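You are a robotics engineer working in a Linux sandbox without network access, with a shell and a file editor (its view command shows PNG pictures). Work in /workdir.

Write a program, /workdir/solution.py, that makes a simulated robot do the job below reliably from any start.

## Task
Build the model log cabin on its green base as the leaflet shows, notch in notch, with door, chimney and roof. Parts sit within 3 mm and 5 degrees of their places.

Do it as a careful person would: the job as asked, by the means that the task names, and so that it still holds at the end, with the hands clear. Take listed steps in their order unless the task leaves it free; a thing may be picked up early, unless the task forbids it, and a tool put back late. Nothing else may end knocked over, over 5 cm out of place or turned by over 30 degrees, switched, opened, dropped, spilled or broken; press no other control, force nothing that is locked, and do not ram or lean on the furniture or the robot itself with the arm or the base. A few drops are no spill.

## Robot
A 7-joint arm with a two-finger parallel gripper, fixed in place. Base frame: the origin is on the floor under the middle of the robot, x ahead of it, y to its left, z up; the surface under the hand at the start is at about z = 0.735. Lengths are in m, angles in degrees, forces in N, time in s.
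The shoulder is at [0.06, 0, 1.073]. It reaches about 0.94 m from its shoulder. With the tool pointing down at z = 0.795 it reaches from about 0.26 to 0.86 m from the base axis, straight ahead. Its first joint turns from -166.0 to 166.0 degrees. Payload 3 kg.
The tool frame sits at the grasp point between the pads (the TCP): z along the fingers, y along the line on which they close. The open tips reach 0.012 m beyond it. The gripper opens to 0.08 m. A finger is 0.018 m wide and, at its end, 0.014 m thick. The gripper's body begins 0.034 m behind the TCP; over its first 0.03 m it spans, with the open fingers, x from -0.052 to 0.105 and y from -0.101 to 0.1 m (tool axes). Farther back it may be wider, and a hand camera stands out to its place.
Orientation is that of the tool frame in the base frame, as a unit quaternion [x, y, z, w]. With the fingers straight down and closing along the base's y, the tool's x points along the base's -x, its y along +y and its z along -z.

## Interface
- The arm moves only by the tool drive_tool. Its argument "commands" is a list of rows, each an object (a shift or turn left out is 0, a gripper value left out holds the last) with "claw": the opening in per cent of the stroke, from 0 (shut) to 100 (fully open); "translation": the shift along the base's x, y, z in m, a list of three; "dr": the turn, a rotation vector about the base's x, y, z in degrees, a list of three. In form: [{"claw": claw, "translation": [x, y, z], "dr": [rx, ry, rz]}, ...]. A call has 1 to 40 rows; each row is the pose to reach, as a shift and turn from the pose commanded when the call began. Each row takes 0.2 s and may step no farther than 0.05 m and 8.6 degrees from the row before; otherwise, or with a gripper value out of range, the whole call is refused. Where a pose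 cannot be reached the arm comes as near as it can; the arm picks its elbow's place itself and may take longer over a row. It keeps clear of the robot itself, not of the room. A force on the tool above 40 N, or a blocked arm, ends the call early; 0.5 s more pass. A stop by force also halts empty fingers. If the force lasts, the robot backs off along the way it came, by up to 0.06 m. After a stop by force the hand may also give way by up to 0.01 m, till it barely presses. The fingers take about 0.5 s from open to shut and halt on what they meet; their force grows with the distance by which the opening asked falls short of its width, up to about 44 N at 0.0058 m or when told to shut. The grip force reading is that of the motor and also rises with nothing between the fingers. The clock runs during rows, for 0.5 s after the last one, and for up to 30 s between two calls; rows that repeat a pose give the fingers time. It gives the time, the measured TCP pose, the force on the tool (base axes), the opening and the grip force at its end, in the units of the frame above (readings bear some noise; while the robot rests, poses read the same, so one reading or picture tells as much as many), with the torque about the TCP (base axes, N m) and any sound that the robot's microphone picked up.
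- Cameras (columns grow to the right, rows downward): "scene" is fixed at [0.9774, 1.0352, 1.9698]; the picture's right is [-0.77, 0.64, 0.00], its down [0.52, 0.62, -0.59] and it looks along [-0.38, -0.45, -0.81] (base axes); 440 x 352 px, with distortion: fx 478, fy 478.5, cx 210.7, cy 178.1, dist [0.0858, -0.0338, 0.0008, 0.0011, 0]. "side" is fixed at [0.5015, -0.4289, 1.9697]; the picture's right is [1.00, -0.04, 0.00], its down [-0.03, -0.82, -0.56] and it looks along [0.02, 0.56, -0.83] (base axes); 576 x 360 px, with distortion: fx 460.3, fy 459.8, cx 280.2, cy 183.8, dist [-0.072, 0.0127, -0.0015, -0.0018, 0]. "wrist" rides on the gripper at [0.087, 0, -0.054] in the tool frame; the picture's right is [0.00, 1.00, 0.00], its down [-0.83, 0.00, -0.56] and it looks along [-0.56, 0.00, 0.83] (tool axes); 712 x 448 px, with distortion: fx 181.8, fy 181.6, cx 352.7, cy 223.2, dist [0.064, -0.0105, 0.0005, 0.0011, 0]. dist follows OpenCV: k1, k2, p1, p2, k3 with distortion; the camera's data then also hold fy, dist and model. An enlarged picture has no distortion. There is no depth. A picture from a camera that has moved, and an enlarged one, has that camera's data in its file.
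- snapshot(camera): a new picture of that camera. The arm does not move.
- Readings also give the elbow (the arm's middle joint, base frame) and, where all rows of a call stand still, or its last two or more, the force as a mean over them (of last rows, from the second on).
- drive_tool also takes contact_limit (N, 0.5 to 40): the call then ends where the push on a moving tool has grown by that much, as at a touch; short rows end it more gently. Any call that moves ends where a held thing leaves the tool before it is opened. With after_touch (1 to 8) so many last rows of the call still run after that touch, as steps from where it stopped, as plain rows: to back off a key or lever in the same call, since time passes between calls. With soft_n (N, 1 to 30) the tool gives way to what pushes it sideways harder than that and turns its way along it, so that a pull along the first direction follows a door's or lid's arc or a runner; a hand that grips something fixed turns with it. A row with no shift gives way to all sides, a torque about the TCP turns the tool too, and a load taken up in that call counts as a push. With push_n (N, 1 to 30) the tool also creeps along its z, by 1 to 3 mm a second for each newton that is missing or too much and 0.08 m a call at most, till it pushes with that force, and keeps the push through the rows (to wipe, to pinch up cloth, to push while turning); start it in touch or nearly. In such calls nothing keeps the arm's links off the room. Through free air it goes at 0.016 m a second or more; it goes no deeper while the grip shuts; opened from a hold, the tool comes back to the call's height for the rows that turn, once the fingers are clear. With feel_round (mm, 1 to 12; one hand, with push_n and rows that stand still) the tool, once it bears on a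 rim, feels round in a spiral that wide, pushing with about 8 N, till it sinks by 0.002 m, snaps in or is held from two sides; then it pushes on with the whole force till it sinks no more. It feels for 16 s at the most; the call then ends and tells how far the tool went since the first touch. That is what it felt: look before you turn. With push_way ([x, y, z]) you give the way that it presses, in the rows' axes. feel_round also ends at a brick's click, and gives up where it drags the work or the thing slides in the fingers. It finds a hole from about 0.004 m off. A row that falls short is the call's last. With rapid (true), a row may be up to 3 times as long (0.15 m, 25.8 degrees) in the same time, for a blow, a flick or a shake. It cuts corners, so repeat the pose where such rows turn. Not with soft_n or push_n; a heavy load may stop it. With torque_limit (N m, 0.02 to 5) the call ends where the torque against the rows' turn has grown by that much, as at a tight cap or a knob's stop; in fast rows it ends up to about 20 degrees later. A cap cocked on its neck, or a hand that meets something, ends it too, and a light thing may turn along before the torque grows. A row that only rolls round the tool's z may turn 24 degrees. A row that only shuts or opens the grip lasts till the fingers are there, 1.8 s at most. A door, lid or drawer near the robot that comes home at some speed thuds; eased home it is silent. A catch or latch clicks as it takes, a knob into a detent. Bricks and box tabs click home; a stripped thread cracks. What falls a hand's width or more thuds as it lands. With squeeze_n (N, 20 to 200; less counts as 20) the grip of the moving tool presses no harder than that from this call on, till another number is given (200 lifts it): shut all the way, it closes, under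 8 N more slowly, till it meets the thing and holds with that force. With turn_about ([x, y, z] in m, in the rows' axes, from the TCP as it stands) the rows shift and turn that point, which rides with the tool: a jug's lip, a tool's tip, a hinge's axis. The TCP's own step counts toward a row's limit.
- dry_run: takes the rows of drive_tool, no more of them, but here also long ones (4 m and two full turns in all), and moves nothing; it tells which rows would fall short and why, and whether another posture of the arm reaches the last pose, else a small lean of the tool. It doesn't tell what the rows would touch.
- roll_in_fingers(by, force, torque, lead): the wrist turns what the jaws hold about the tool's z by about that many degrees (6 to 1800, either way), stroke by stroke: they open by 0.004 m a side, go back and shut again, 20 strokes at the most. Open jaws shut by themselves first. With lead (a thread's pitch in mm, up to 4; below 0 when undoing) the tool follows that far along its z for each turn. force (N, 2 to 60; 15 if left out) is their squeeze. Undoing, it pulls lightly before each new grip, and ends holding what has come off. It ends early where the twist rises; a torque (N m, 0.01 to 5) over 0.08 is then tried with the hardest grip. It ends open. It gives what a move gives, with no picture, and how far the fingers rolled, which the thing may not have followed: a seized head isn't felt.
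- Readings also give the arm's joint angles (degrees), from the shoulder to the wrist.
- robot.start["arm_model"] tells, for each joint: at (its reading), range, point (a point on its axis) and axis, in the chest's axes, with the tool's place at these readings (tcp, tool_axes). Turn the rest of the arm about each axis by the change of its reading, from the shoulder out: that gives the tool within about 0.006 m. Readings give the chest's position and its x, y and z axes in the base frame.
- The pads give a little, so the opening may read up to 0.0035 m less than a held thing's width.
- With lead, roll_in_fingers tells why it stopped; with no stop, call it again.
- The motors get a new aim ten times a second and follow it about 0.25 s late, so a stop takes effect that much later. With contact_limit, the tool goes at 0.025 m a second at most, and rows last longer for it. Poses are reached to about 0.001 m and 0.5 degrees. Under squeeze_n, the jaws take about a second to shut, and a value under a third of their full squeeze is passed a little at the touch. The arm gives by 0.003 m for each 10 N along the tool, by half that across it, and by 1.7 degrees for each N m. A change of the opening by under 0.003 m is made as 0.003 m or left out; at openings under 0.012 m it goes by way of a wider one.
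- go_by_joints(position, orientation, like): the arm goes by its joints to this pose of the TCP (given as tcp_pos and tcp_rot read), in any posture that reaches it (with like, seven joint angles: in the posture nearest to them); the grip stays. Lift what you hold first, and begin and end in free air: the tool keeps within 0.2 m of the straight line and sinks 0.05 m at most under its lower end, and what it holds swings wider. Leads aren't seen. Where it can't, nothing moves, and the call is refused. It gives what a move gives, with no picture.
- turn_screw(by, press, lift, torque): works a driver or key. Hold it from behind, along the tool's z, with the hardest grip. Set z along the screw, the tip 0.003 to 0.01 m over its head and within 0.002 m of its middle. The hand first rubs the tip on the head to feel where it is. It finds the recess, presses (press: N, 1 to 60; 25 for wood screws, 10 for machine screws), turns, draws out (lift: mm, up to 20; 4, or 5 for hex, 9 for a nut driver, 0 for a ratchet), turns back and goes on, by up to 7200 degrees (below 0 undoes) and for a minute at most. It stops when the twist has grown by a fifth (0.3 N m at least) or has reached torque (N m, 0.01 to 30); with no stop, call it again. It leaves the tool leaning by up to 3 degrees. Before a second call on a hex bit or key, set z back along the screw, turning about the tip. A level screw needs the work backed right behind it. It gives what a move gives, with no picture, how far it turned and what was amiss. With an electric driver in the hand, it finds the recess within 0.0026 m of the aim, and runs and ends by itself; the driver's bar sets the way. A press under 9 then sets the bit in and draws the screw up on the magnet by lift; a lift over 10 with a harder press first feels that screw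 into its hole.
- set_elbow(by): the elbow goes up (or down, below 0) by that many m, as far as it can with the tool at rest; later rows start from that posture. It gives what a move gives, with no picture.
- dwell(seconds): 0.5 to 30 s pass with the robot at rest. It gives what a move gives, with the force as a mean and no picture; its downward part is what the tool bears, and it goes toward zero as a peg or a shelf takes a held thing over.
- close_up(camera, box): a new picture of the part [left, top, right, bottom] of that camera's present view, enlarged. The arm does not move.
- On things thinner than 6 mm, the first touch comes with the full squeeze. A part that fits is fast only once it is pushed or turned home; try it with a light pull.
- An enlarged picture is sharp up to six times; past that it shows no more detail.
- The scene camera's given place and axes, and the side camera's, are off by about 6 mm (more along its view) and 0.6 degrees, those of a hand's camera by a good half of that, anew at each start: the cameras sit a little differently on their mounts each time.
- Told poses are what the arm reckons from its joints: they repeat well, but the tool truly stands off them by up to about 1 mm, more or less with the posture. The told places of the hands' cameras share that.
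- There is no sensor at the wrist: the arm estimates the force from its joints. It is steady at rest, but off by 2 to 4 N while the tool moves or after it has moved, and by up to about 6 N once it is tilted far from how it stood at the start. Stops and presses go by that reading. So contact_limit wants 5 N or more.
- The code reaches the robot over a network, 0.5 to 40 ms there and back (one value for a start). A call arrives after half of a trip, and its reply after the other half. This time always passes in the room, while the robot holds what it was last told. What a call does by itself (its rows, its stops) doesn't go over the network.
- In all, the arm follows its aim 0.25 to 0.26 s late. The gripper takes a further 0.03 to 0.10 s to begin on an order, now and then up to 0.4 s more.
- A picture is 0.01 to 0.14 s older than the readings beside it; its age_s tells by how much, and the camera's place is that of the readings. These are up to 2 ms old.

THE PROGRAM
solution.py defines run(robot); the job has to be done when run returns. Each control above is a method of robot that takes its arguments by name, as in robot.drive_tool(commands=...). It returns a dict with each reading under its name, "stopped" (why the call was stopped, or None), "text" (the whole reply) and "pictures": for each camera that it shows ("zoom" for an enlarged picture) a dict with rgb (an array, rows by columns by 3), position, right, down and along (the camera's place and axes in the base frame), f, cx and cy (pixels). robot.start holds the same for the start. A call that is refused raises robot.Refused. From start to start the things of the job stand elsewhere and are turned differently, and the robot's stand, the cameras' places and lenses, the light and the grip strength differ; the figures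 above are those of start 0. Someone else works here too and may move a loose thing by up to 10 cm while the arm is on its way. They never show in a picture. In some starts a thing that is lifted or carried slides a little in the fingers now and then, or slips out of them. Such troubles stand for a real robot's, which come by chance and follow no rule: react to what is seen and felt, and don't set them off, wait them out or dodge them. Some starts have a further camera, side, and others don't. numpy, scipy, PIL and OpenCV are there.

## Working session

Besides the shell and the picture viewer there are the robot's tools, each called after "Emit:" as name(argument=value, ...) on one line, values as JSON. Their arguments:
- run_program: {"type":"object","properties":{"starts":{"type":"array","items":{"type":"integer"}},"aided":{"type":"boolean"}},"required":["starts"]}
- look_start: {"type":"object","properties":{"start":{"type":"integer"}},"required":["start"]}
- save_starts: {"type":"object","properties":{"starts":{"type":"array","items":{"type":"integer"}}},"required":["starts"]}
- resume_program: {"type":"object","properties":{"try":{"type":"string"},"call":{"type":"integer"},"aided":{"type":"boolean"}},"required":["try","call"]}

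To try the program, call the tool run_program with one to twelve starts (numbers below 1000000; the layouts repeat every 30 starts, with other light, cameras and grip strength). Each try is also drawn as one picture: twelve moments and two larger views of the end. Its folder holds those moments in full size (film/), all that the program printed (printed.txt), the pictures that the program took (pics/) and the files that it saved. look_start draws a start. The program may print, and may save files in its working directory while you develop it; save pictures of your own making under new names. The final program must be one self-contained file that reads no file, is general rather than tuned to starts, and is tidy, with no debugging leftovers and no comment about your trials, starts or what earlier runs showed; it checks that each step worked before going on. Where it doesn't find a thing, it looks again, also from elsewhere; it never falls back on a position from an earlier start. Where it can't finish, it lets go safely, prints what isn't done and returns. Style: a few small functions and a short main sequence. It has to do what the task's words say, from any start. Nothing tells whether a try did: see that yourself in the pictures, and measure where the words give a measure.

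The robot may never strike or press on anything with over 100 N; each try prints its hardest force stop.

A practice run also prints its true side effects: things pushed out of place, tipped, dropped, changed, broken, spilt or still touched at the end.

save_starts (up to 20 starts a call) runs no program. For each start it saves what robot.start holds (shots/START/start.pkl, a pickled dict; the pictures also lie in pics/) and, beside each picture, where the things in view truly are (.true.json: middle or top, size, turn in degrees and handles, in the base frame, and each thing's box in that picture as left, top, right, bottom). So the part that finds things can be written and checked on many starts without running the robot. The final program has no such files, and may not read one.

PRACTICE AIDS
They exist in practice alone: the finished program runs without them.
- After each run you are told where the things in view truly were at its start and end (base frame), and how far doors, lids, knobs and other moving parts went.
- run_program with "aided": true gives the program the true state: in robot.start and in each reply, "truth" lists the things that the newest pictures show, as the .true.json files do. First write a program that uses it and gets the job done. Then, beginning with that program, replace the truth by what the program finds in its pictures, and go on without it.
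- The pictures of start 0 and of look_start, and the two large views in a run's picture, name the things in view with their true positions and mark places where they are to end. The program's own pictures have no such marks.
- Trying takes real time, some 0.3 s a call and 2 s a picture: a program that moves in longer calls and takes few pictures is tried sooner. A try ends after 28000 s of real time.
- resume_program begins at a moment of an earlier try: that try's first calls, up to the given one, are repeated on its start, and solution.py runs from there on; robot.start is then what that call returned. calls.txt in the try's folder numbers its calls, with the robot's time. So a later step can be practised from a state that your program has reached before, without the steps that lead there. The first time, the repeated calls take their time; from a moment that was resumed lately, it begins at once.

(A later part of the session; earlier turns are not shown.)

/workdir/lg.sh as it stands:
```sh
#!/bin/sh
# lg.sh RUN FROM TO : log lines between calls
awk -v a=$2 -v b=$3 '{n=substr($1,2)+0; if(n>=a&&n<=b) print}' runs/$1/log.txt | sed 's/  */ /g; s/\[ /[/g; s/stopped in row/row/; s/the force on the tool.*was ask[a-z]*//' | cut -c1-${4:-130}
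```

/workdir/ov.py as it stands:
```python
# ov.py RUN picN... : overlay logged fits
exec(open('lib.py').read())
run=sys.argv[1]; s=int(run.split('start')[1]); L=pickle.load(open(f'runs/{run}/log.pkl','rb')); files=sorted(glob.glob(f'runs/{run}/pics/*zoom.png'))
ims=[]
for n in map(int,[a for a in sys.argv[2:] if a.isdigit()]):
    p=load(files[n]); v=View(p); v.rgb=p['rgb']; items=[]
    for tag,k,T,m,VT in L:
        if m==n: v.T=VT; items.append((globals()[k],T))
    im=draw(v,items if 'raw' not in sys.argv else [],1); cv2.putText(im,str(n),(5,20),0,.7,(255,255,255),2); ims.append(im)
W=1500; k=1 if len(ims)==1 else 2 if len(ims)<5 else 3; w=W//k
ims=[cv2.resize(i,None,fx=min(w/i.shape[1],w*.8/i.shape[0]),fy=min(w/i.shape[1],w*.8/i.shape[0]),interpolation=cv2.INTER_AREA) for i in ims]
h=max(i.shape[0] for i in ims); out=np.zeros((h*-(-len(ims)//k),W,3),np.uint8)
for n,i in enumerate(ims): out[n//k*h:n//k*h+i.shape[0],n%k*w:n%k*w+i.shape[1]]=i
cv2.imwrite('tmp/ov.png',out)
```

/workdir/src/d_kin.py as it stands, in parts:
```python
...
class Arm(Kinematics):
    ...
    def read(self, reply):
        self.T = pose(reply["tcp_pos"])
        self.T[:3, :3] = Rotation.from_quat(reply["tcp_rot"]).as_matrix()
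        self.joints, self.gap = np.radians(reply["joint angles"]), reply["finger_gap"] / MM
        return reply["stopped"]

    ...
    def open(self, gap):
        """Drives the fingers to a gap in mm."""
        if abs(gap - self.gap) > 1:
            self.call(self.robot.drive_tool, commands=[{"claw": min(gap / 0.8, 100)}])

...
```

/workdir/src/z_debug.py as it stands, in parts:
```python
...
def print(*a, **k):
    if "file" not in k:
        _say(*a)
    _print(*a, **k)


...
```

Emit:
run_program(starts=[1,7,10,17,22,29], aided=true)

```text
start 1: the program ran to its end; ended at 1096 s after 467 calls; force stops 0; side effects: none; picture: runs/028_start1/film.png
truly, at the start (base frame, m): model cabin base middle [0.541, 0.348, 0.759], turned -45.0 degrees; long toy log middle [0.323, 0.246, 0.747], turned 138.0 degrees; long toy log middle [0.285, 0.434, 0.756], turned -45.0 degrees; short toy log middle [0.589, 0.059, 0.756], turned -45.0 degrees; short toy log middle [0.624, 0.094, 0.756], turned -45.0 degrees; long toy log middle [0.32, 0.469, 0.756], turned -45.0 degrees; long toy log middle [0.356, 0.504, 0.756], turned -45.0 degrees; short toy log middle [0.66, 0.13, 0.756], turned -45.0 degrees; short toy log middle [0.695, 0.165, 0.756], turned -45.0 degrees; long toy log middle [0.391, 0.54, 0.756], turned -45.0 degrees; long toy log middle [0.426, 0.575, 0.756], turned -45.0 degrees; toy gable middle [0.73, 0.2, 0.775], turned -45.0 degrees; toy roof panel middle [0.087, 0.647, 0.747], turned -147.0 degrees; toy gable middle [0.766, 0.236, 0.775], turned -45.0 degrees; toy roof panel middle [0.795, -0.04, 0.752], turned -172.0 degrees; toy ridge pole middle [0.426, 0.236, 0.752], turned -45.0 degrees
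truly, at the end (base frame, m): model cabin base middle [0.563, 0.374, 0.759], turned -60.0 degrees; long toy log middle [0.323, 0.247, 0.747], turned 138.0 degrees; long toy log middle [0.597, 0.408, 0.774], turned -60.0 degrees; short toy log middle [0.588, 0.335, 0.787], turned -150.0 degrees; short toy log middle [0.528, 0.44, 0.787], turned -151.0 degrees; long toy log middle [0.596, 0.41, 0.799], turned -59.0 degrees; long toy log middle [0.518, 0.365, 0.774], turned -60.0 degrees; short toy log middle [0.589, 0.337, 0.811], turned -150.0 degrees; short toy log middle [0.546, 0.439, 0.819], turned -129.0 degrees; long toy log middle [0.52, 0.365, 0.799], turned -60.0 degrees; long toy log middle [0.555, 0.396, 0.841], turned -47.0 degrees; toy gable middle [0.762, 0.231, 0.762], turned -45.0 degrees; toy roof panel middle [0.087, 0.647, 0.747], turned -147.0 degrees; toy gable middle [0.799, 0.269, 0.75], turned -45.0 degrees; toy roof panel middle [0.795, -0.04, 0.752], turned -172.0 degrees; toy ridge pole middle [0.235, 0.481, 0.752], turned -45.0 degrees
Trying again: the long log does not go down
Trying again: the long log does not go down
Trying again: the arm fell short
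Trying again: the long log does not go down
Trying again: no long log can be gripped
Trying again: no long log can be gripped
Trying again: no long log can be gripped
Trying again: no long log can be gripped
Trying again: no long log can be gripped
Trying again: the long log is not where it was
Trying again: the long log is not where it was
Trying again: the long log is not where it was
Trying again: the long log is not where it was
Trying again: no long log can be gripped
Not done: the long log could not be seated

start 7: the program ran to its end; ended at 677 s after 455 calls; force stops 0; side effects: none; picture: runs/028_start7/film.png
truly, at the start (base frame, m): model cabin base middle [0.367, 0.447, 0.759], turned -45.0 degrees; long toy log middle [-0.038, 0.775, 0.747], turned 53.0 degrees; long toy log middle [0.111, 0.533, 0.756], turned -45.0 degrees; short toy log middle [0.416, 0.159, 0.756], turned -45.0 degrees; short toy log middle [0.451, 0.194, 0.756], turned -45.0 degrees; long toy log middle [0.146, 0.568, 0.756], turned -45.0 degrees; long toy log middle [0.182, 0.604, 0.756], turned -45.0 degrees; short toy log middle [0.486, 0.229, 0.756], turned -45.0 degrees; short toy log middle [0.522, 0.265, 0.756], turned -45.0 degrees; long toy log middle [0.217, 0.639, 0.756], turned -45.0 degrees; long toy log middle [0.261, 0.772, 0.752], turned 3.0 degrees; toy gable middle [0.557, 0.3, 0.775], turned -45.0 degrees; toy roof panel middle [0.022, 0.659, 0.756], turned 45.0 degrees; toy gable middle [0.592, 0.336, 0.775], turned -45.0 degrees; toy roof panel middle [0.544, 0.066, 0.756], turned -117.0 degrees; toy ridge pole middle [0.253, 0.335, 0.752], turned -45.0 degrees
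truly, at the end (base frame, m): model cabin base middle [0.367, 0.447, 0.759], turned -45.0 degrees; long toy log middle [0.326, 0.425, 0.799], turned 135.0 degrees; long toy log middle [0.389, 0.489, 0.774], turned -45.0 degrees; short toy log middle [0.4, 0.415, 0.786], turned -135.0 degrees; short toy log middle [0.315, 0.501, 0.786], turned -135.0 degrees; long toy log middle [0.326, 0.425, 0.774], turned -45.0 degrees; long toy log middle [0.389, 0.489, 0.799], turned -45.0 degrees; short toy log middle [0.401, 0.414, 0.811], turned 45.0 degrees; short toy log middle [0.315, 0.499, 0.811], turned -135.0 degrees; long toy log middle [0.389, 0.489, 0.823], turned -45.0 degrees; long toy log middle [0.326, 0.425, 0.823], turned 135.0 degrees; toy gable middle [0.4, 0.414, 0.855], turned -135.0 degrees; toy roof panel middle [0.391, 0.49, 0.872], turned -46.0 degrees; toy gable middle [0.315, 0.5, 0.855], turned -135.0 degrees; toy roof panel middle [0.324, 0.424, 0.872], turned -46.0 degrees; toy ridge pole middle [0.357, 0.457, 0.883], turned -45.0 degrees
Trying again: the short log is not where it was

start 10: the program ran to its end; ended at 904 s after 452 calls; force stops 0; side effects: none; picture: runs/028_start10/film.png
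truly, at the start (base frame, m): model cabin base middle [0.47, 0.418, 0.759], turned -45.0 degrees; long toy log middle [0.142, 0.444, 0.747], turned -42.0 degrees; long toy log middle [0.214, 0.504, 0.756], turned -45.0 degrees; short toy log middle [0.518, 0.129, 0.756], turned -45.0 degrees; short toy log middle [0.554, 0.165, 0.756], turned -45.0 degrees; long toy log middle [0.25, 0.54, 0.756], turned -45.0 degrees; long toy log middle [0.285, 0.575, 0.756], turned -45.0 degrees; short toy log middle [0.589, 0.2, 0.756], turned -45.0 degrees; short toy log middle [0.624, 0.235, 0.756], turned -45.0 degrees; long toy log middle [0.32, 0.61, 0.756], turned -45.0 degrees; long toy log middle [0.287, 0.814, 0.747], turned 149.0 degrees; toy gable middle [0.686, 0.246, 0.775], turned 129.0 degrees; toy roof panel middle [0.125, 0.704, 0.752], turned -19.0 degrees; toy gable middle [0.695, 0.306, 0.775], turned -45.0 degrees; toy roof panel middle [0.711, 0.024, 0.752], turned -25.0 degrees; toy ridge pole middle [0.303, 0.323, 0.752], turned -22.0 degrees
truly, at the end (base frame, m): model cabin base middle [0.47, 0.418, 0.759], turned -45.0 degrees; long toy log middle [0.492, 0.459, 0.823], turned 135.0 degrees; long toy log middle [0.428, 0.397, 0.774], turned -45.0 degrees; short toy log middle [0.503, 0.385, 0.787], turned -135.0 degrees; short toy log middle [0.418, 0.471, 0.787], turned -135.0 degrees; long toy log middle [0.492, 0.46, 0.799], turned -45.0 degrees; long toy log middle [0.493, 0.459, 0.774], turned -45.0 degrees; short toy log middle [0.503, 0.385, 0.811], turned -135.0 degrees; short toy log middle [0.418, 0.47, 0.811], turned -135.0 degrees; long toy log middle [0.428, 0.396, 0.799], turned -45.0 degrees; long toy log middle [0.287, 0.814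, 0.747], turned 149.0 degrees; toy gable middle [0.686, 0.246, 0.775], turned 129.0 degrees; toy roof panel middle [0.125, 0.704, 0.752], turned -19.0 degrees; toy gable middle [0.695, 0.306, 0.775], turned -45.0 degrees; toy roof panel middle [0.711, 0.024, 0.752], turned -25.0 degrees; toy ridge pole middle [0.303, 0.323, 0.752], turned -22.0 degrees
Trying again: the fingers have no room to set the long log down
Trying again: stopped in row 3: the force on the tool changed by as much as was asked; the commanded pose now lies on the row's line, as far along as the tool got
Trying again: no long log can be gripped
Trying again: the chimney is not where it was
Trying again: no long log can be gripped
Trying again: no long log can be gripped
Trying again: no long log is in sight
Trying again: no long log can be gripped
Trying again: no long log can be gripped
Trying again: no long log can be gripped
Trying again: no long log can be gripped
Trying again: no long log can be gripped
Trying again: no long log can be gripped
Trying again: no long log can be gripped
Trying again: no long log can be gripped
Trying again: no long log can be gripped
Not done: the long log could not be seated

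start 17: the program ran to its end; ended at 1238 s after 614 calls; force stops 0; side effects: none; picture: runs/028_start17/film.png
truly, at the start (base frame, m): model cabin base middle [0.528, 0.013, 0.759], turned -90.0 degrees; long toy log middle [0.358, 0.255, 0.756], turned -90.0 degrees; long toy log middle [0.408, 0.255, 0.756], turned -90.0 degrees; short toy log middle [0.358, -0.225, 0.756], turned -90.0 degrees; short toy log middle [0.408, -0.225, 0.756], turned -90.0 degrees; long toy log middle [0.458, 0.255, 0.756], turned -90.0 degrees; long toy log middle [0.508, 0.255, 0.756], turned -90.0 degrees; short toy log middle [0.458, -0.225, 0.756], turned -90.0 degrees; short toy log middle [0.507, -0.207, 0.756], turned 99.0 degrees; long toy log middle [0.558, 0.255, 0.756], turned -90.0 degrees; long toy log middle [0.608, 0.255, 0.756], turned -90.0 degrees; toy gable middle [0.558, -0.225, 0.775], turned -90.0 degrees; toy roof panel middle [0.394, 0.465, 0.753], turned -1.0 degrees; toy gable middle [0.608, -0.225, 0.775], turned -90.0 degrees; toy roof panel middle [0.435, -0.377, 0.756], turned 0.0 degrees; toy ridge pole middle [0.368, 0.015, 0.752], turned -90.0 degrees
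truly, at the end (base frame, m): model cabin base middle [0.528, 0.014, 0.759], turned -90.0 degrees; long toy log middle [0.573, 0.027, 0.774], turned -90.0 degrees; long toy log middle [0.484, 0.028, 0.774], turned -90.0 degrees; short toy log middle [0.528, -0.033, 0.787], turned -180.0 degrees; short toy log middle [0.528, 0.088, 0.787], turned 180.0 degrees; long toy log middle [0.574, 0.027, 0.799], turned -90.0 degrees; long toy log middle [0.574, 0.028, 0.823], turned -90.0 degrees; short toy log middle [0.528, -0.032, 0.811], turned -180.0 degrees; short toy log middle [0.528, 0.087, 0.811], turned 0.0 degrees; long toy log middle [0.483, 0.027, 0.823], turned -90.0 degrees; long toy log middle [0.483, 0.027, 0.799], turned -90.0 degrees; toy gable middle [0.558, -0.225, 0.775], turned -90.0 degrees; toy roof panel middle [0.394, 0.466, 0.753], turned -1.0 degrees; toy gable middle [0.608, -0.225, 0.775], turned -90.0 degrees; toy roof panel middle [0.435, -0.377, 0.756], turned 0.0 degrees; toy ridge pole middle [0.351, 0.261, 0.752], turned -90.0 degrees
Trying again: the door slipped out of the fingers
Trying again: no door is in sight
Trying again: no door is in sight
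Trying again: no door can be gripped
Trying again: no door is in sight
Trying again: no door is in sight
Trying again: no door is in sight
Trying again: no door is in sight
Trying again: no door is in sight
Trying again: no door is in sight
Trying again: no door is in sight
Trying again: no door is in sight
Trying again: no door is in sight
Trying again: no door is in sight
Not done: the door could not be seated

start 22: the program ran to its end; ended at 1313 s after 638 calls; force stops 0; side effects: none; picture: runs/028_start22/film.png
truly, at the start (base frame, m): model cabin base middle [0.434, 0.383, 0.759], turned -45.0 degrees; long toy log middle [0.12, 0.429, 0.756], turned -54.0 degrees; long toy log middle [0.179, 0.469, 0.756], turned -45.0 degrees; short toy log middle [0.483, 0.094, 0.756], turned -45.0 degrees; short toy log middle [0.518, 0.13, 0.756], turned -45.0 degrees; long toy log middle [0.214, 0.504, 0.756], turned -45.0 degrees; long toy log middle [0.25, 0.54, 0.756], turned -45.0 degrees; short toy log middle [0.554, 0.165, 0.756], turned -45.0 degrees; short toy log middle [0.589, 0.2, 0.756], turned -45.0 degrees; long toy log middle [0.285, 0.575, 0.756], turned -45.0 degrees; long toy log middle [0.336, 0.771, 0.747], turned -26.0 degrees; toy gable middle [0.624, 0.236, 0.775], turned -45.0 degrees; toy roof panel middle [0.074, 0.633, 0.752], turned -53.0 degrees; toy gable middle [0.66, 0.271, 0.775], turned -45.0 degrees; toy roof panel middle [0.67, 0.005, 0.756], turned 30.0 degrees; toy ridge pole middle [0.288, 0.294, 0.752], turned 121.0 degrees
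truly, at the end (base frame, m): model cabin base middle [0.434, 0.383, 0.759], turned -45.0 degrees; long toy log middle [0.457, 0.424, 0.774], turned -45.0 degrees; long toy log middle [0.393, 0.361, 0.774], turned -45.0 degrees; short toy log middle [0.468, 0.35, 0.787], turned -135.0 degrees; short toy log middle [0.382, 0.435, 0.787], turned -135.0 degrees; long toy log middle [0.393, 0.361, 0.799], turned -45.0 degrees; long toy log middle [0.457, 0.424, 0.799], turned -45.0 degrees; short toy log middle [0.468, 0.35, 0.811], turned -135.0 degrees; short toy log middle [0.382, 0.435, 0.811], turned -135.0 degrees; long toy log middle [0.457, 0.424, 0.823], turned -46.0 degrees; long toy log middle [0.393, 0.36, 0.823], turned 135.0 degrees; toy gable middle [0.624, 0.236, 0.776], turned -45.0 degrees; toy roof panel middle [0.074, 0.633, 0.752], turned -53.0 degrees; toy gable middle [0.66, 0.271, 0.776], turned -45.0 degrees; toy roof panel middle [0.67, 0.005, 0.756], turned 30.0 degrees; toy ridge pole middle [0.093, 0.479, 0.752], turned 135.0 degrees
Trying again: the door slipped out of the fingers
Trying again: no door is in sight
Trying again: no door is in sight
Trying again: no door is in sight
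Trying again: no door is in sight
Trying again: no door is in sight
Trying again: no door is in sight
Trying again: no door is in sight
Trying again: no door is in sight
Trying again: no door is in sight
Trying again: no door is in sight
Trying again: no door is in sight
Trying again: no door is in sight
Trying again: no door is in sight
Not done: the door could not be seated

start 29: the program ran to its end; ended at 1983 s after 943 calls; force stops 0; side effects: none; picture: runs/028_start29/film.png
truly, at the start (base frame, m): model cabin base middle [0.528, -0.137, 0.759], turned -90.0 degrees; long toy log middle [0.294, 0.015, 0.747], turned 84.0 degrees; long toy log middle [0.408, 0.105, 0.756], turned -90.0 degrees; short toy log middle [0.358, -0.375, 0.756], turned -90.0 degrees; short toy log middle [0.408, -0.375, 0.756], turned -90.0 degrees; long toy log middle [0.458, 0.105, 0.756], turned -90.0 degrees; long toy log middle [0.508, 0.105, 0.756], turned -90.0 degrees; short toy log middle [0.458, -0.375, 0.756], turned -90.0 degrees; short toy log middle [0.508, -0.375, 0.756], turned -90.0 degrees; long toy log middle [0.558, 0.105, 0.756], turned -90.0 degrees; long toy log middle [0.663, 0.203, 0.747], turned -89.0 degrees; toy gable middle [0.558, -0.375, 0.775], turned -90.0 degrees; toy roof panel middle [0.462, 0.343, 0.748], turned 12.0 degrees; toy gable middle [0.601, -0.41, 0.775], turned 86.0 degrees; toy roof panel middle [0.375, -0.569, 0.753], turned 135.0 degrees; toy ridge pole middle [0.368, -0.135, 0.752], turned -90.0 degrees
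truly, at the end (base frame, m): model cabin base middle [0.528, -0.137, 0.759], turned -90.0 degrees; long toy log middle [0.483, -0.123, 0.823], turned 90.0 degrees; long toy log middle [0.573, -0.123, 0.774], turned -90.0 degrees; short toy log middle [0.529, -0.183, 0.787], turned 0.0 degrees; short toy log middle [0.528, -0.063, 0.787], turned 0.0 degrees; long toy log middle [0.573, -0.123, 0.799], turned -90.0 degrees; long toy log middle [0.483, -0.123, 0.774], turned -90.0 degrees; short toy log middle [0.528, -0.183, 0.811], turned -180.0 degrees; short toy log middle [0.527, -0.063, 0.811], turned 180.0 degrees; long toy log middle [0.483, -0.123, 0.799], turned -90.0 degrees; long toy log middle [0.573, -0.123, 0.823], turned -89.0 degrees; toy gable middle [0.603, -0.375, 0.754], turned -90.0 degrees; toy roof panel middle [0.462, 0.343, 0.748], turned 12.0 degrees; toy gable middle [0.666, -0.414, 0.745], turned 88.0 degrees; toy roof panel middle [0.375, -0.569, 0.753], turned 135.0 degrees; toy ridge pole middle [0.394, 0.134, 0.752], turned -90.0 degrees
Trying again: the long log does not go down
Trying again: stopped in row 3: the force on the tool changed by as much as was asked; the commanded pose now lies on the row's line, as far along as the tool got
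Trying again: the gable is not where it was
Trying again: no gable is in sight
Trying again: no gable is in sight
Trying again: no gable is in sight
Trying again: no gable is in sight
Trying again: no gable is in sight
Trying again: no gable is in sight
Trying again: no gable is in sight
Trying again: no gable is in sight
Trying again: no gable is in sight
Trying again: no gable is in sight
Trying again: no gable is in sight
Trying again: no gable is in sight
Trying again: no gable is in sight
Not done: the gable could not be seated
```

```bash
cd /workdir; for s in 17 22; do grep -B6 -A1 "door slipped" runs/028_start$s/log.txt | sed 's/  */ /g' | cut -c1-140; echo; done; grep -h "take door\|load door\|down door\|seated door" runs/028_start7/log.txt runs/028_start29/log.txt runs/026_start12/log.txt | sed 's/  */ /g' | cut -c1-140
```

```text
c281 down chimney None [107.3 -0.7 1.4 0.3 -0.1 180. ] [ 0.4 0.1 -1.4 -0.3 -0.1 0. ] 
c284 base 0.45 [-0. 0. 1.1 -0. 0. -0.1] [ 0. 0. 1. 0. 0. -0.1] pic65
c284 seated chimney 0.8 [107.8 -0.6 1.9 -0. 0.1 179.9] [-0.6 0.4 0.8 -0. 0.1 0. ] pic65
c289 sight door 0.73 [-380. 52.5 -18.7 0.4 -0.1 -179.9] pic66
c289 take door 0.41 [-379.9 48.9 33.4 179.9 -0.4 -89.9] [ -0. 4. 52. 180. 0. 90.] 
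c293 ! drive_tool stopped in row 3: the held thing left the tool; the commanded pose is [1.0, 2.9, -1.8] 0.0 []
c293 Trying again: the door slipped out of the fingers
c313 Trying again: no door is in sight

c299 base 0.45 [-0.2 -0.3 -0.5 0. -0. -0. ] [ 0.4 0.1 0.5 0. 0. -0. ] pic66
c299 seated chimney 0.8 [ 107.6 -0.3 0.5 0. 0.3 -179.7] [-0.6 -0.1 1. 0. 0.3 0.3] pic66
c304 sight door 0.82 [-380. 52.3 -18.6 0.3 -0. -0. ] pic67
c304 take door 0.38 [-380. 48.1 33.4 -180. 0.3 -90. ] [ -0. -4. 52. 180. 0. -90.] 
c309 load door 0.77 [-379.3 53. 21.5 1.7 0.1 -0.1] [ 0.9 -0.2 -0. -0.3 -1.7 0.2] pic68
c311 ! go_by_joints the held thing left the tool; the commanded pose is now the measured o [0.8, 0.5, 0.8] 0.0 []
c311 Trying again: the door slipped out of the fingers
c338 Trying again: no door is in sight

c330 take door 0.41 [-380. 48. 33.2 179.9 0.2 -89.9] [ -0. 4. 52. 180. 0. 90.] 
c335 load door 0.76 [-379.9 52.5 20.9 -1.6 -0. 180. ] [ 0.5 0.1 -0.1 -0.2 -1.6 -0. ] pic78
c340 load door 0.7 [ 0.7 -67.6 23.9 0.4 0.2 179.5] [ 0.1 0. -0.4 -0. 0.5 0.1] pic79
c343 down door stopped in row 5: the force on the tool [ -0.4 -66.9 0.2 0.1 -0.2 -180. ] [-0.1 0.2 -0.4 -0.2 0.1 -0.1] 
c346 seated door 0.79 [ -0.4 -68.8 -0.1 0.9 -0. -179.9] [ 0.2 1.7 0.1 0.9 -0. 0.2] pic80
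c319 take door 0.37 [-380.3 48.4 33.1 -179.9 0.3 -90. ] [ -0. 4. 52. 180. 0. 90.] 
c324 load door 0.68 [-380.4 53.5 21.3 -1.8 0.5 180. ] [-0. 0.7 0.1 0.7 -1.6 -0.1] pic71
c329 load door 0.6 [ 0.1 -68.8 25.7 0.4 0.2 -179.9] [ 0.6 -0. -0.3 0.2 0.3 0.2] pic72
c332 down door None [ -0.6 -66.9 0.4 0.2 -0.3 -179.9] [-0.3 0.4 -0.4 -0.3 0.2 0.1] 
c335 seated door 0.78 [ -0.5 -68.7 0.4 1.1 -0. -180. ] [ 0.5 1.9 0.3 1.1 -0. -0.1] pic73
c274 take door 1.07 [-379.6 48.2 33.4 179.9 13.6 -89.9] [ -0. -5. 51.9 -180. 15. -90. ] 
c279 load door 0.71 [-379.5 53.6 21.6 1.5 0.3 0.2] [ 0.7 -0.1 -0.2 -0.2 -2.8 -0.3] pic63
c284 load door 0.7 [ 0.3 -68.9 25.4 -0.1 0.1 -0.3] [ 0.6 -0.5 -0.6 0.1 0. 0.3] pic64
c287 down door None [ 0.1 -67.3 1.4 -0.2 -0.1 -0.3] [-0.2 0. -1.3 0.1 0.2 0.1] 
c290 seated door 0.81 [ -0.2 -68.8 0.5 -0.7 0.1 0.1] [-0. -1.6 0.7 -0.7 0.1 0.2] pic65
```

```bash
cd /workdir && for s in 17 22; do grep -n "close_up" runs/028_start$s/calls.txt | awk '{print NR-1":"$2}' >/dev/null; done; python - <<'E'
exec(open('lib.py').read())
import sys
ims=[]
for run,ns in (('028_start17',(67,70,71)),('028_start22',(69,72,73))):
    F=sorted(glob.glob(f'runs/{run}/pics/*zoom.png'))
    ims.append(np.hstack([cv2.resize(cv2.imread(F[n]),(500,315),interpolation=cv2.INTER_AREA) for n in ns]))
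cv2.imwrite('tmp/ov.png',np.vstack(ims))
E
sed -n 290,296p runs/028_start17/calls.txt; sed -n 308,313p runs/028_start22/calls.txt; sed -n 43,46p runs/026_start0/calls.txt
```

```text
290 400.5 s drive_tool
291 402.6 s drive_tool
292 404.0 s drive_tool
293 405.4 s drive_tool
294 406.3 s drive_tool
295 407.5 s drive_tool
296 408.8 s drive_tool
308 426.3 s drive_tool
309 426.3 s close_up
310 428.8 s drive_tool
311 430.1 s go_by_joints
312 431.0 s drive_tool
313 431.9 s drive_tool
43 88.8 s drive_tool
44 89.8 s drive_tool
45 91.0 s drive_tool
46 91.8 s drive_tool
```

View /workdir/tmp/ov.png

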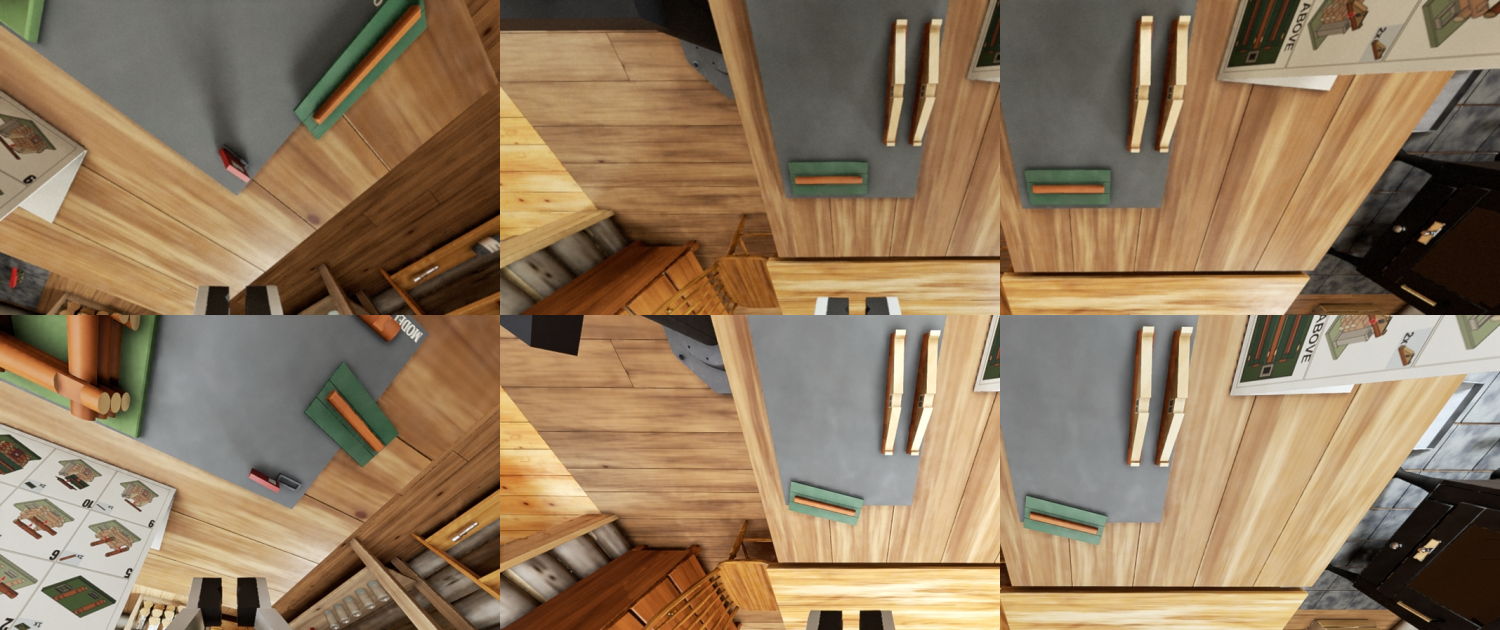

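```bash
cd /workdir && grep "Trying\|  !\|take\|sight gable" runs/028_start29/log.txt | sed 's/  */ /g' | cut -c1-120 | head -34; grep gable runs/028_start29/log.txt | head -2; ls runs/028_start29/film
```

```text
c27 ! drive_tool stopped in row 8: the force on the tool changed by as much as was aske [-0.7, 0.1, -0.5] 0.0 []
c45 take long log 0.59 [-227.8 -120. 1.9 -178.3 -0.1 -0. ] [ -0. 0. 8. 180. 0. 0.] 
c66 take long log 1.12 [-264.3 -19.7 1.4 -180. 0.1 -0. ] [-36.6 0. 8. 180. 0. 0. ] 
c85 take short log 0.33 [ 252.2 -170.1 -2.3 -179.7 -0.1 -179.9] [ -0. 0. 4. 180. 0. 180.] 
c104 take short log 0.61 [ 252.3 -120. 1.3 -179.2 -0.1 -180. ] [ -0. 0. 8. 180. 0. 180.] 
c124 take long log 0.6 [-227.7 -70. 1.8 -179.6 0. -0.1] [ -0. 0. 8. 180. 0. 0.] 
c136 ! drive_tool stopped in row 5: the force on the tool changed by as much as was aske [-0.2, 0.5, 0.7] 0.0219 []
c136 Trying again: the long log does not go down
c150 take ridge pole 0.59 [ 12.4 -159.9 -1.6 178.9 -0.2 -0.1] [ -0. 0. 8. 180. 0. 0.] 
c168 take long log 0.55 [-227.7 30. 1.8 179.9 0.1 -0.1] [ -0. 0. 8. 180. 0. 0.] 
c192 take short log 1.36 [ 184.2 -70.2 -2.4 -179. 0.3 -0. ] [-68. 0. 4. 180. 0. 0.] 
c211 take short log 1.65 [ 184.3 -20.3 1.3 -178.9 0.4 0. ] [-68. 0. 8. 180. 0. 0.] 
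c238 take long log 1.92 [-309.7 134.8 -7.8 -177.2 -14.6 0.5] [ 15.9 3.3 7. 154.2 -13.6 6.5] 
c240 ! drive_tool stopped in row 3: the force on the tool changed by as much as was aske [-0.9, -0.7, 0.4] 0.0391 []
c240 Trying again: stopped in row 3: the force on the tool changed by as much as was asked; the commanded pose now lies 
c255 take long log 1.95 [-309.9 134.1 -8.1 -172.8 -14.5 -0.6] [ 15.9 3.3 7. 154.2 -13.6 6.5] 
c278 take long log 1.9 [-176.4 -228.8 -8. 173. -14.6 -4.4] [ 38.7 -0.7 7.7 174.8 -14.9 -178.7] 
c290 ! drive_tool stopped in row 4: the force on the tool changed by as much as was aske [-1.0, -0.1, 0.5] 0.0222 []
c298 take chimney 0.27 [ 431.9 31.5 91.9 -180. 0.2 -68.5] [ -0. -0. 109. 180. 0. -90.] 
c319 take door 0.37 [-380.3 48.4 33.1 -179.9 0.3 -90. ] [ -0. 4. 52. 180. 0. 90.] 
c341 sight gable 0.29 [249.4 51.1 6.2 10.2 -8.6 -2.2] pic74
c341 Trying again: the gable is not where it was
c390 Trying again: no gable is in sight
c430 Trying again: no gable is in sight
c479 Trying again: no gable is in sight
c528 Trying again: no gable is in sight
c564 Trying again: no gable is in sight
c609 Trying again: no gable is in sight
c663 Trying again: no gable is in sight
c700 Trying again: no gable is in sight
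c757 Trying again: no gable is in sight
c793 Trying again: no gable is in sight
c845 Trying again: no gable is in sight
c891 Trying again: no gable is in sight
c40     gable 0.66 [252.5  30.1  -6.1   0.5   0.1   0.2]
c40     gable 0.57 [287.7  72.6  -4.9  -1.5   0.9 175.9]
00_0s.png
01_79s.png
02_126s.png
03_196s.png
04_303s.png
05_462s.png
06_645s.png
07_921s.png
08_1147s.png
09_1419s.png
10_1686s.png
11_1983s.png
```

```bash
cd /workdir && grep -n "pic[0-9]*" runs/028_start29/log.txt | grep "sight" | sed 's/  */ /g' | awk '{print $1,$3,$4,$NF}' | tr '\n' ';'; python - <<'E'
import cv2,numpy as np,glob
F=sorted(glob.glob('runs/028_start29/film/*.png'))[2:6]
ims=[cv2.imread(f) for f in F]; print(ims[0].shape)
G=sorted(glob.glob('runs/028_start1/film/*.png')); print(G)
ims+= [cv2.imread(f) for f in G[3:7]]
ims=[cv2.resize(i,(375,300),interpolation=cv2.INTER_AREA) for i in ims]
cv2.imwrite('tmp/ov.png',np.vstack([np.hstack(ims[:4]),np.hstack(ims[4:])]))
E
```

```text
20:c45 long log pic15;28:c64 long log pic19;29:c66 long log pic20;37:c85 short log pic24;45:c104 short log pic28;53:c124 long log pic32;66:c150 ridge pole pic37;74:c168 long log pic41;82:c189 short log pic45;83:c192 short log pic46;91:c210 short log pic50;99:c232 long log pic54;100:c237 long log pic55;104:c250 long log pic57;105:c254 long log pic58;113:c278 long log pic62;122:c298 chimney 0.77 pic66;130:c319 door 0.8 pic70;138:c341 gable 0.29 pic74;(400, 640, 3)
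['runs/028_start1/film/00_0s.png', 'runs/028_start1/film/01_37s.png', 'runs/028_start1/film/02_89s.png', 'runs/028_start1/film/03_132s.png', 'runs/028_start1/film/04_184s.png', 'runs/028_start1/film/05_227s.png', 'runs/028_start1/film/06_312s.png', 'runs/028_start1/film/07_389s.png', 'runs/028_start1/film/08_585s.png', 'runs/028_start1/film/09_842s.png', 'runs/028_start1/film/10_935s.png', 'runs/028_start1/film/11_1096s.png']
```

View /workdir/tmp/ov.png

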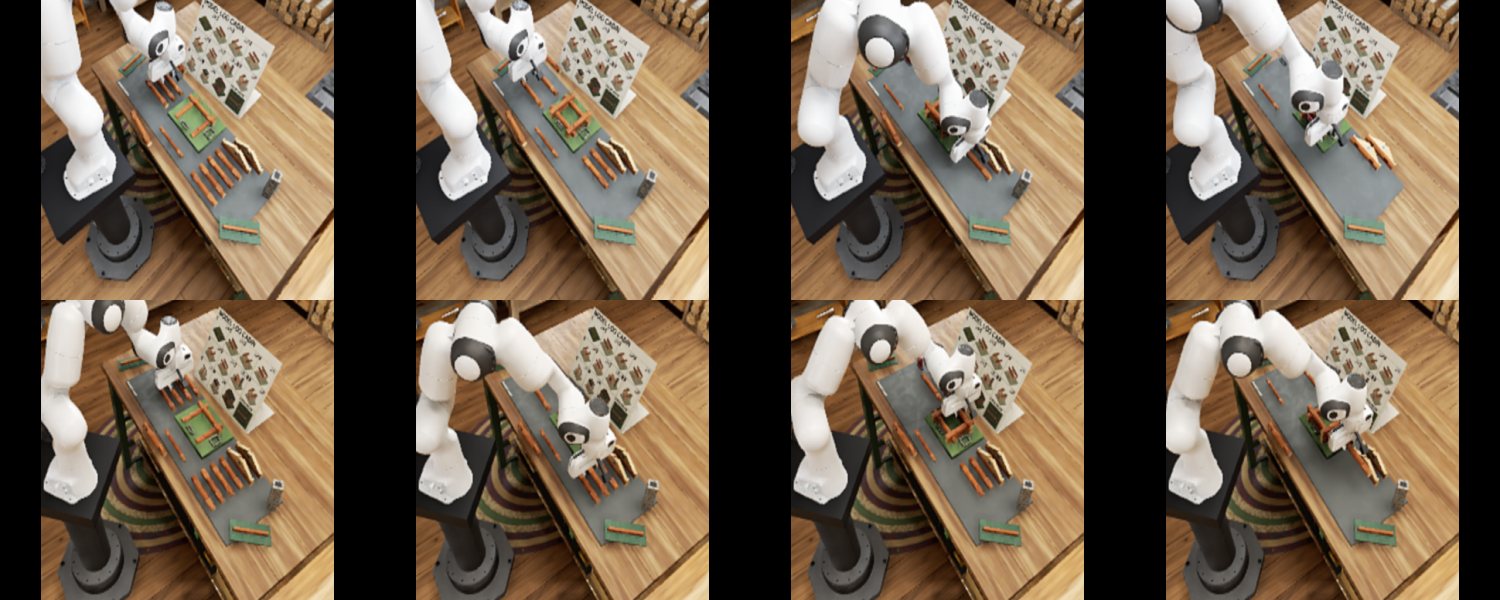

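```bash
cd /workdir && python ov.py 028_start29 46 47 50 51 53 66 68 74 75 raw; ./lg.sh 028_start29 189 222
```

```text
c189 sight short log 0.74 [252.4 -70.4 -5.8 0. 0.1 -0. ] pic45
c192 sight short log 0.71 [252.2 -70.2 -6.7 1. 0.3 -0. ] pic46
c192 take short log 1.36 [184.2 -70.2 -2.4 -179. 0.3 -0. ] [-68. 0. 4. 180. 0. 0.] 
c197 load short log 0.58 [252.5 -70.6 33.3 -0.1 0.1 -0.3] [0.1 0.1 0.4 -1. 0.3 0.2] pic47
c200 load short log 0.53 [60.6 0.2 75.1 0.6 -0.4 -89.8] [-0. 0.4 0.2 0.5 0.5 -0. ] pic48
c200 base 0.53 [-0.1 0.1 -0. 0. 0. -0. ] [-0.4 -0. -0.3 0. -0. 0. ] pic48
c203 down short log None [60.2 -0.5 49.4 0. -0.4 -89.8] [0.5 -0.1 0.2 0. 0.4 -0.2] 
c206 base 0.62 [0.3 0. -0.3 0. 0. 0. ] [0.4 -0. -0.3 -0. -0. 0. ] pic49
c206 seated short log 0.65 [60.3 -0.7 49.8 -0. -0.8 -90.1] [0.7 0. 0.9 -0. -0.8 -0.1] pic49
c210 sight short log 0.69 [252.2 -20.1 -7.3 1.1 0.4 0. ] pic50
c211 take short log 1.65 [184.3 -20.3 1.3 -178.9 0.4 0. ] [-68. 0. 8. 180. 0. 0.] 
c216 load short log 0.57 [252.8 -19.5 32.8 0.1 0.1 0.4] [0.3 -0.2 1. -0.9 0.6 -0.3] pic51
c221 load short log 0.56 [-60.3 0.4 74. -0.5 -0.4 -89.8] [-0.4 0.6 0. -0.6 0.3 0. ] pic52
c221 base 0.44 [-0.4 -0.1 -0.1 0. 0. -0.1] [-0.6 -0.2 0.2 -0. 0. -0.1] pic52
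```

View /workdir/tmp/ov.png

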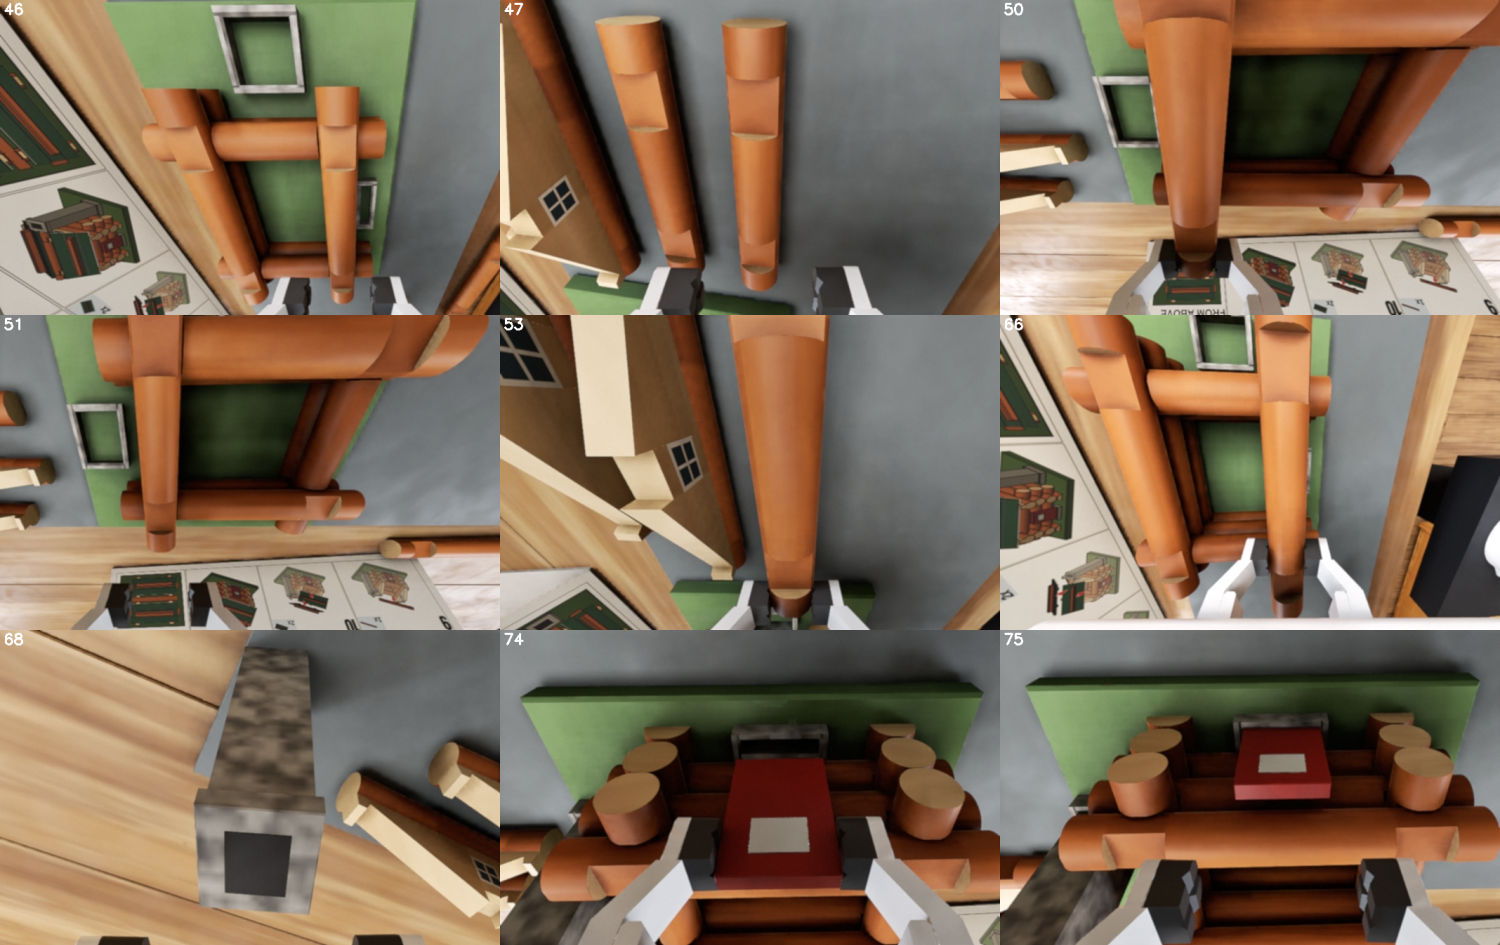

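```bash
cd /workdir && ls runs/028_start29/pics | grep zoom.png | head -20 | tr '\n' ' '; python ov.py 028_start29 69 70 76 77 raw; ./lg.sh 028_start29 296 318; sed -n 298,314p runs/028_start29/calls.txt | tr '\n' ';'
```

```text
002_zoom.png 005_zoom.png 008_zoom.png 009_zoom.png 014_zoom.png 015_zoom.png 019_zoom.png 020_zoom.png 023_zoom.png 025_zoom.png 028_zoom.png 039_zoom.png 042_zoom.png 044_zoom.png 049_zoom.png 055_zoom.png 061_zoom.png 066_zoom.png 073_zoom.png 078_zoom.png c298 sight chimney 0.77 [431.8 31.8 -17.1 0.2 -0. 21.5] pic66
c298 take chimney 0.27 [431.9 31.5 91.9 -180. 0.2 -68.5] [-0. -0. 109. 180. 0. -90.] 
c303 load chimney 0.76 [431.9 32.3 22.9 0.2 -0.1 21.9] [-0.5 0.5 0. 0.1 0.1 -0.1] pic67
c308 load chimney 0.68 [107.3 0.3 24.5 0.1 0.2 0.2] [0.3 -0.2 0.3 0.1 0.1 0.1] pic68
c308 base 0.46 [0.5 -0.3 -0.1 0. 0. 0.3] [0.6 -0.5 0.1 -0. -0. 0.1] pic68
c311 down chimney None [107.9 -0. 0.5 0.1 -0.2 0.2] [0.4 0.1 -0.6 0.2 -0.1 0.1] 
c314 base 0.5 [-0.2 -0. -0.3 0. 0. 0.3] [-0.7 0.3 -0.2 -0. -0. -0. ] pic69
c314 seated chimney 0.74 [107.6 -0.2 0.6 -0.1 -0.2 -0.3] [0.6 -0.7 0.9 -0.1 -0.2 -0.6] pic69
298 409.1 s close_up;299 410.2 s drive_tool;300 412.3 s drive_tool;301 413.2 s drive_tool;302 414.3 s drive_tool;303 414.3 s close_up;304 415.9 s drive_tool;305 418.2 s go_by_joints;306 419.7 s go_by_joints;307 420.8 s drive_tool;308 420.8 s close_up;309 423.7 s drive_tool;310 425.2 s drive_tool;311 426.5 s drive_tool;312 427.4 s drive_tool;313 428.7 s drive_tool;314 428.7 s close_up;
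```

View /workdir/tmp/ov.png

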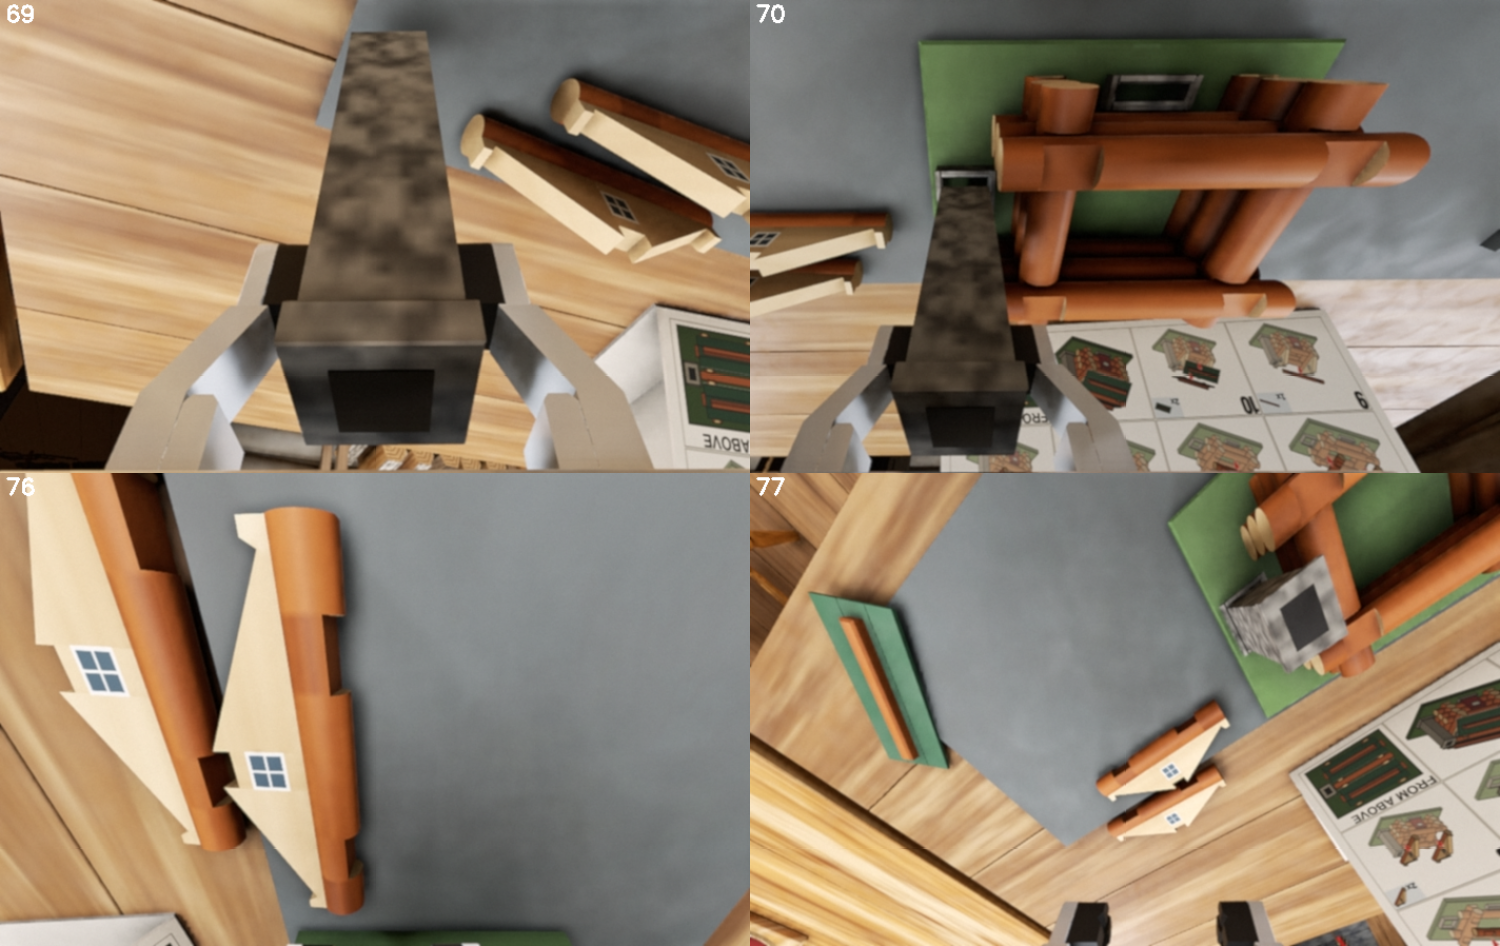

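```bash
cd /workdir && ls runs/028_start29/pics | grep zoom.png | sed -n 1,8p | tr '\n' ' '; ls runs/028_start29/pics | wc -l; python ov.py 028_start29 70 71 72 74 raw; sed -n 314,341p runs/028_start29/calls.txt | tr '\n' ';'
```

```text
002_zoom.png 005_zoom.png 008_zoom.png 009_zoom.png 014_zoom.png 015_zoom.png 019_zoom.png 020_zoom.png 546
314 428.7 s close_up;315 430.3 s drive_tool;316 432.6 s go_by_joints;317 434.1 s go_by_joints;318 436.1 s drive_tool;319 436.1 s close_up;320 437.1 s drive_tool;321 439.2 s drive_tool;322 440.6 s drive_tool;323 441.8 s drive_tool;324 441.8 s close_up;325 444.2 s drive_tool;326 445.7 s go_by_joints;327 447.2 s go_by_joints;328 448.5 s drive_tool;329 448.5 s close_up;330 450.5 s drive_tool;331 452.0 s drive_tool;332 453.5 s drive_tool;333 454.2 s drive_tool;334 455.3 s drive_tool;335 455.3 s close_up;336 457.1 s drive_tool;337 458.6 s go_by_joints;338 461.8 s go_by_joints;339 463.4 s go_by_joints;340 464.3 s drive_tool;341 464.3 s close_up;
```

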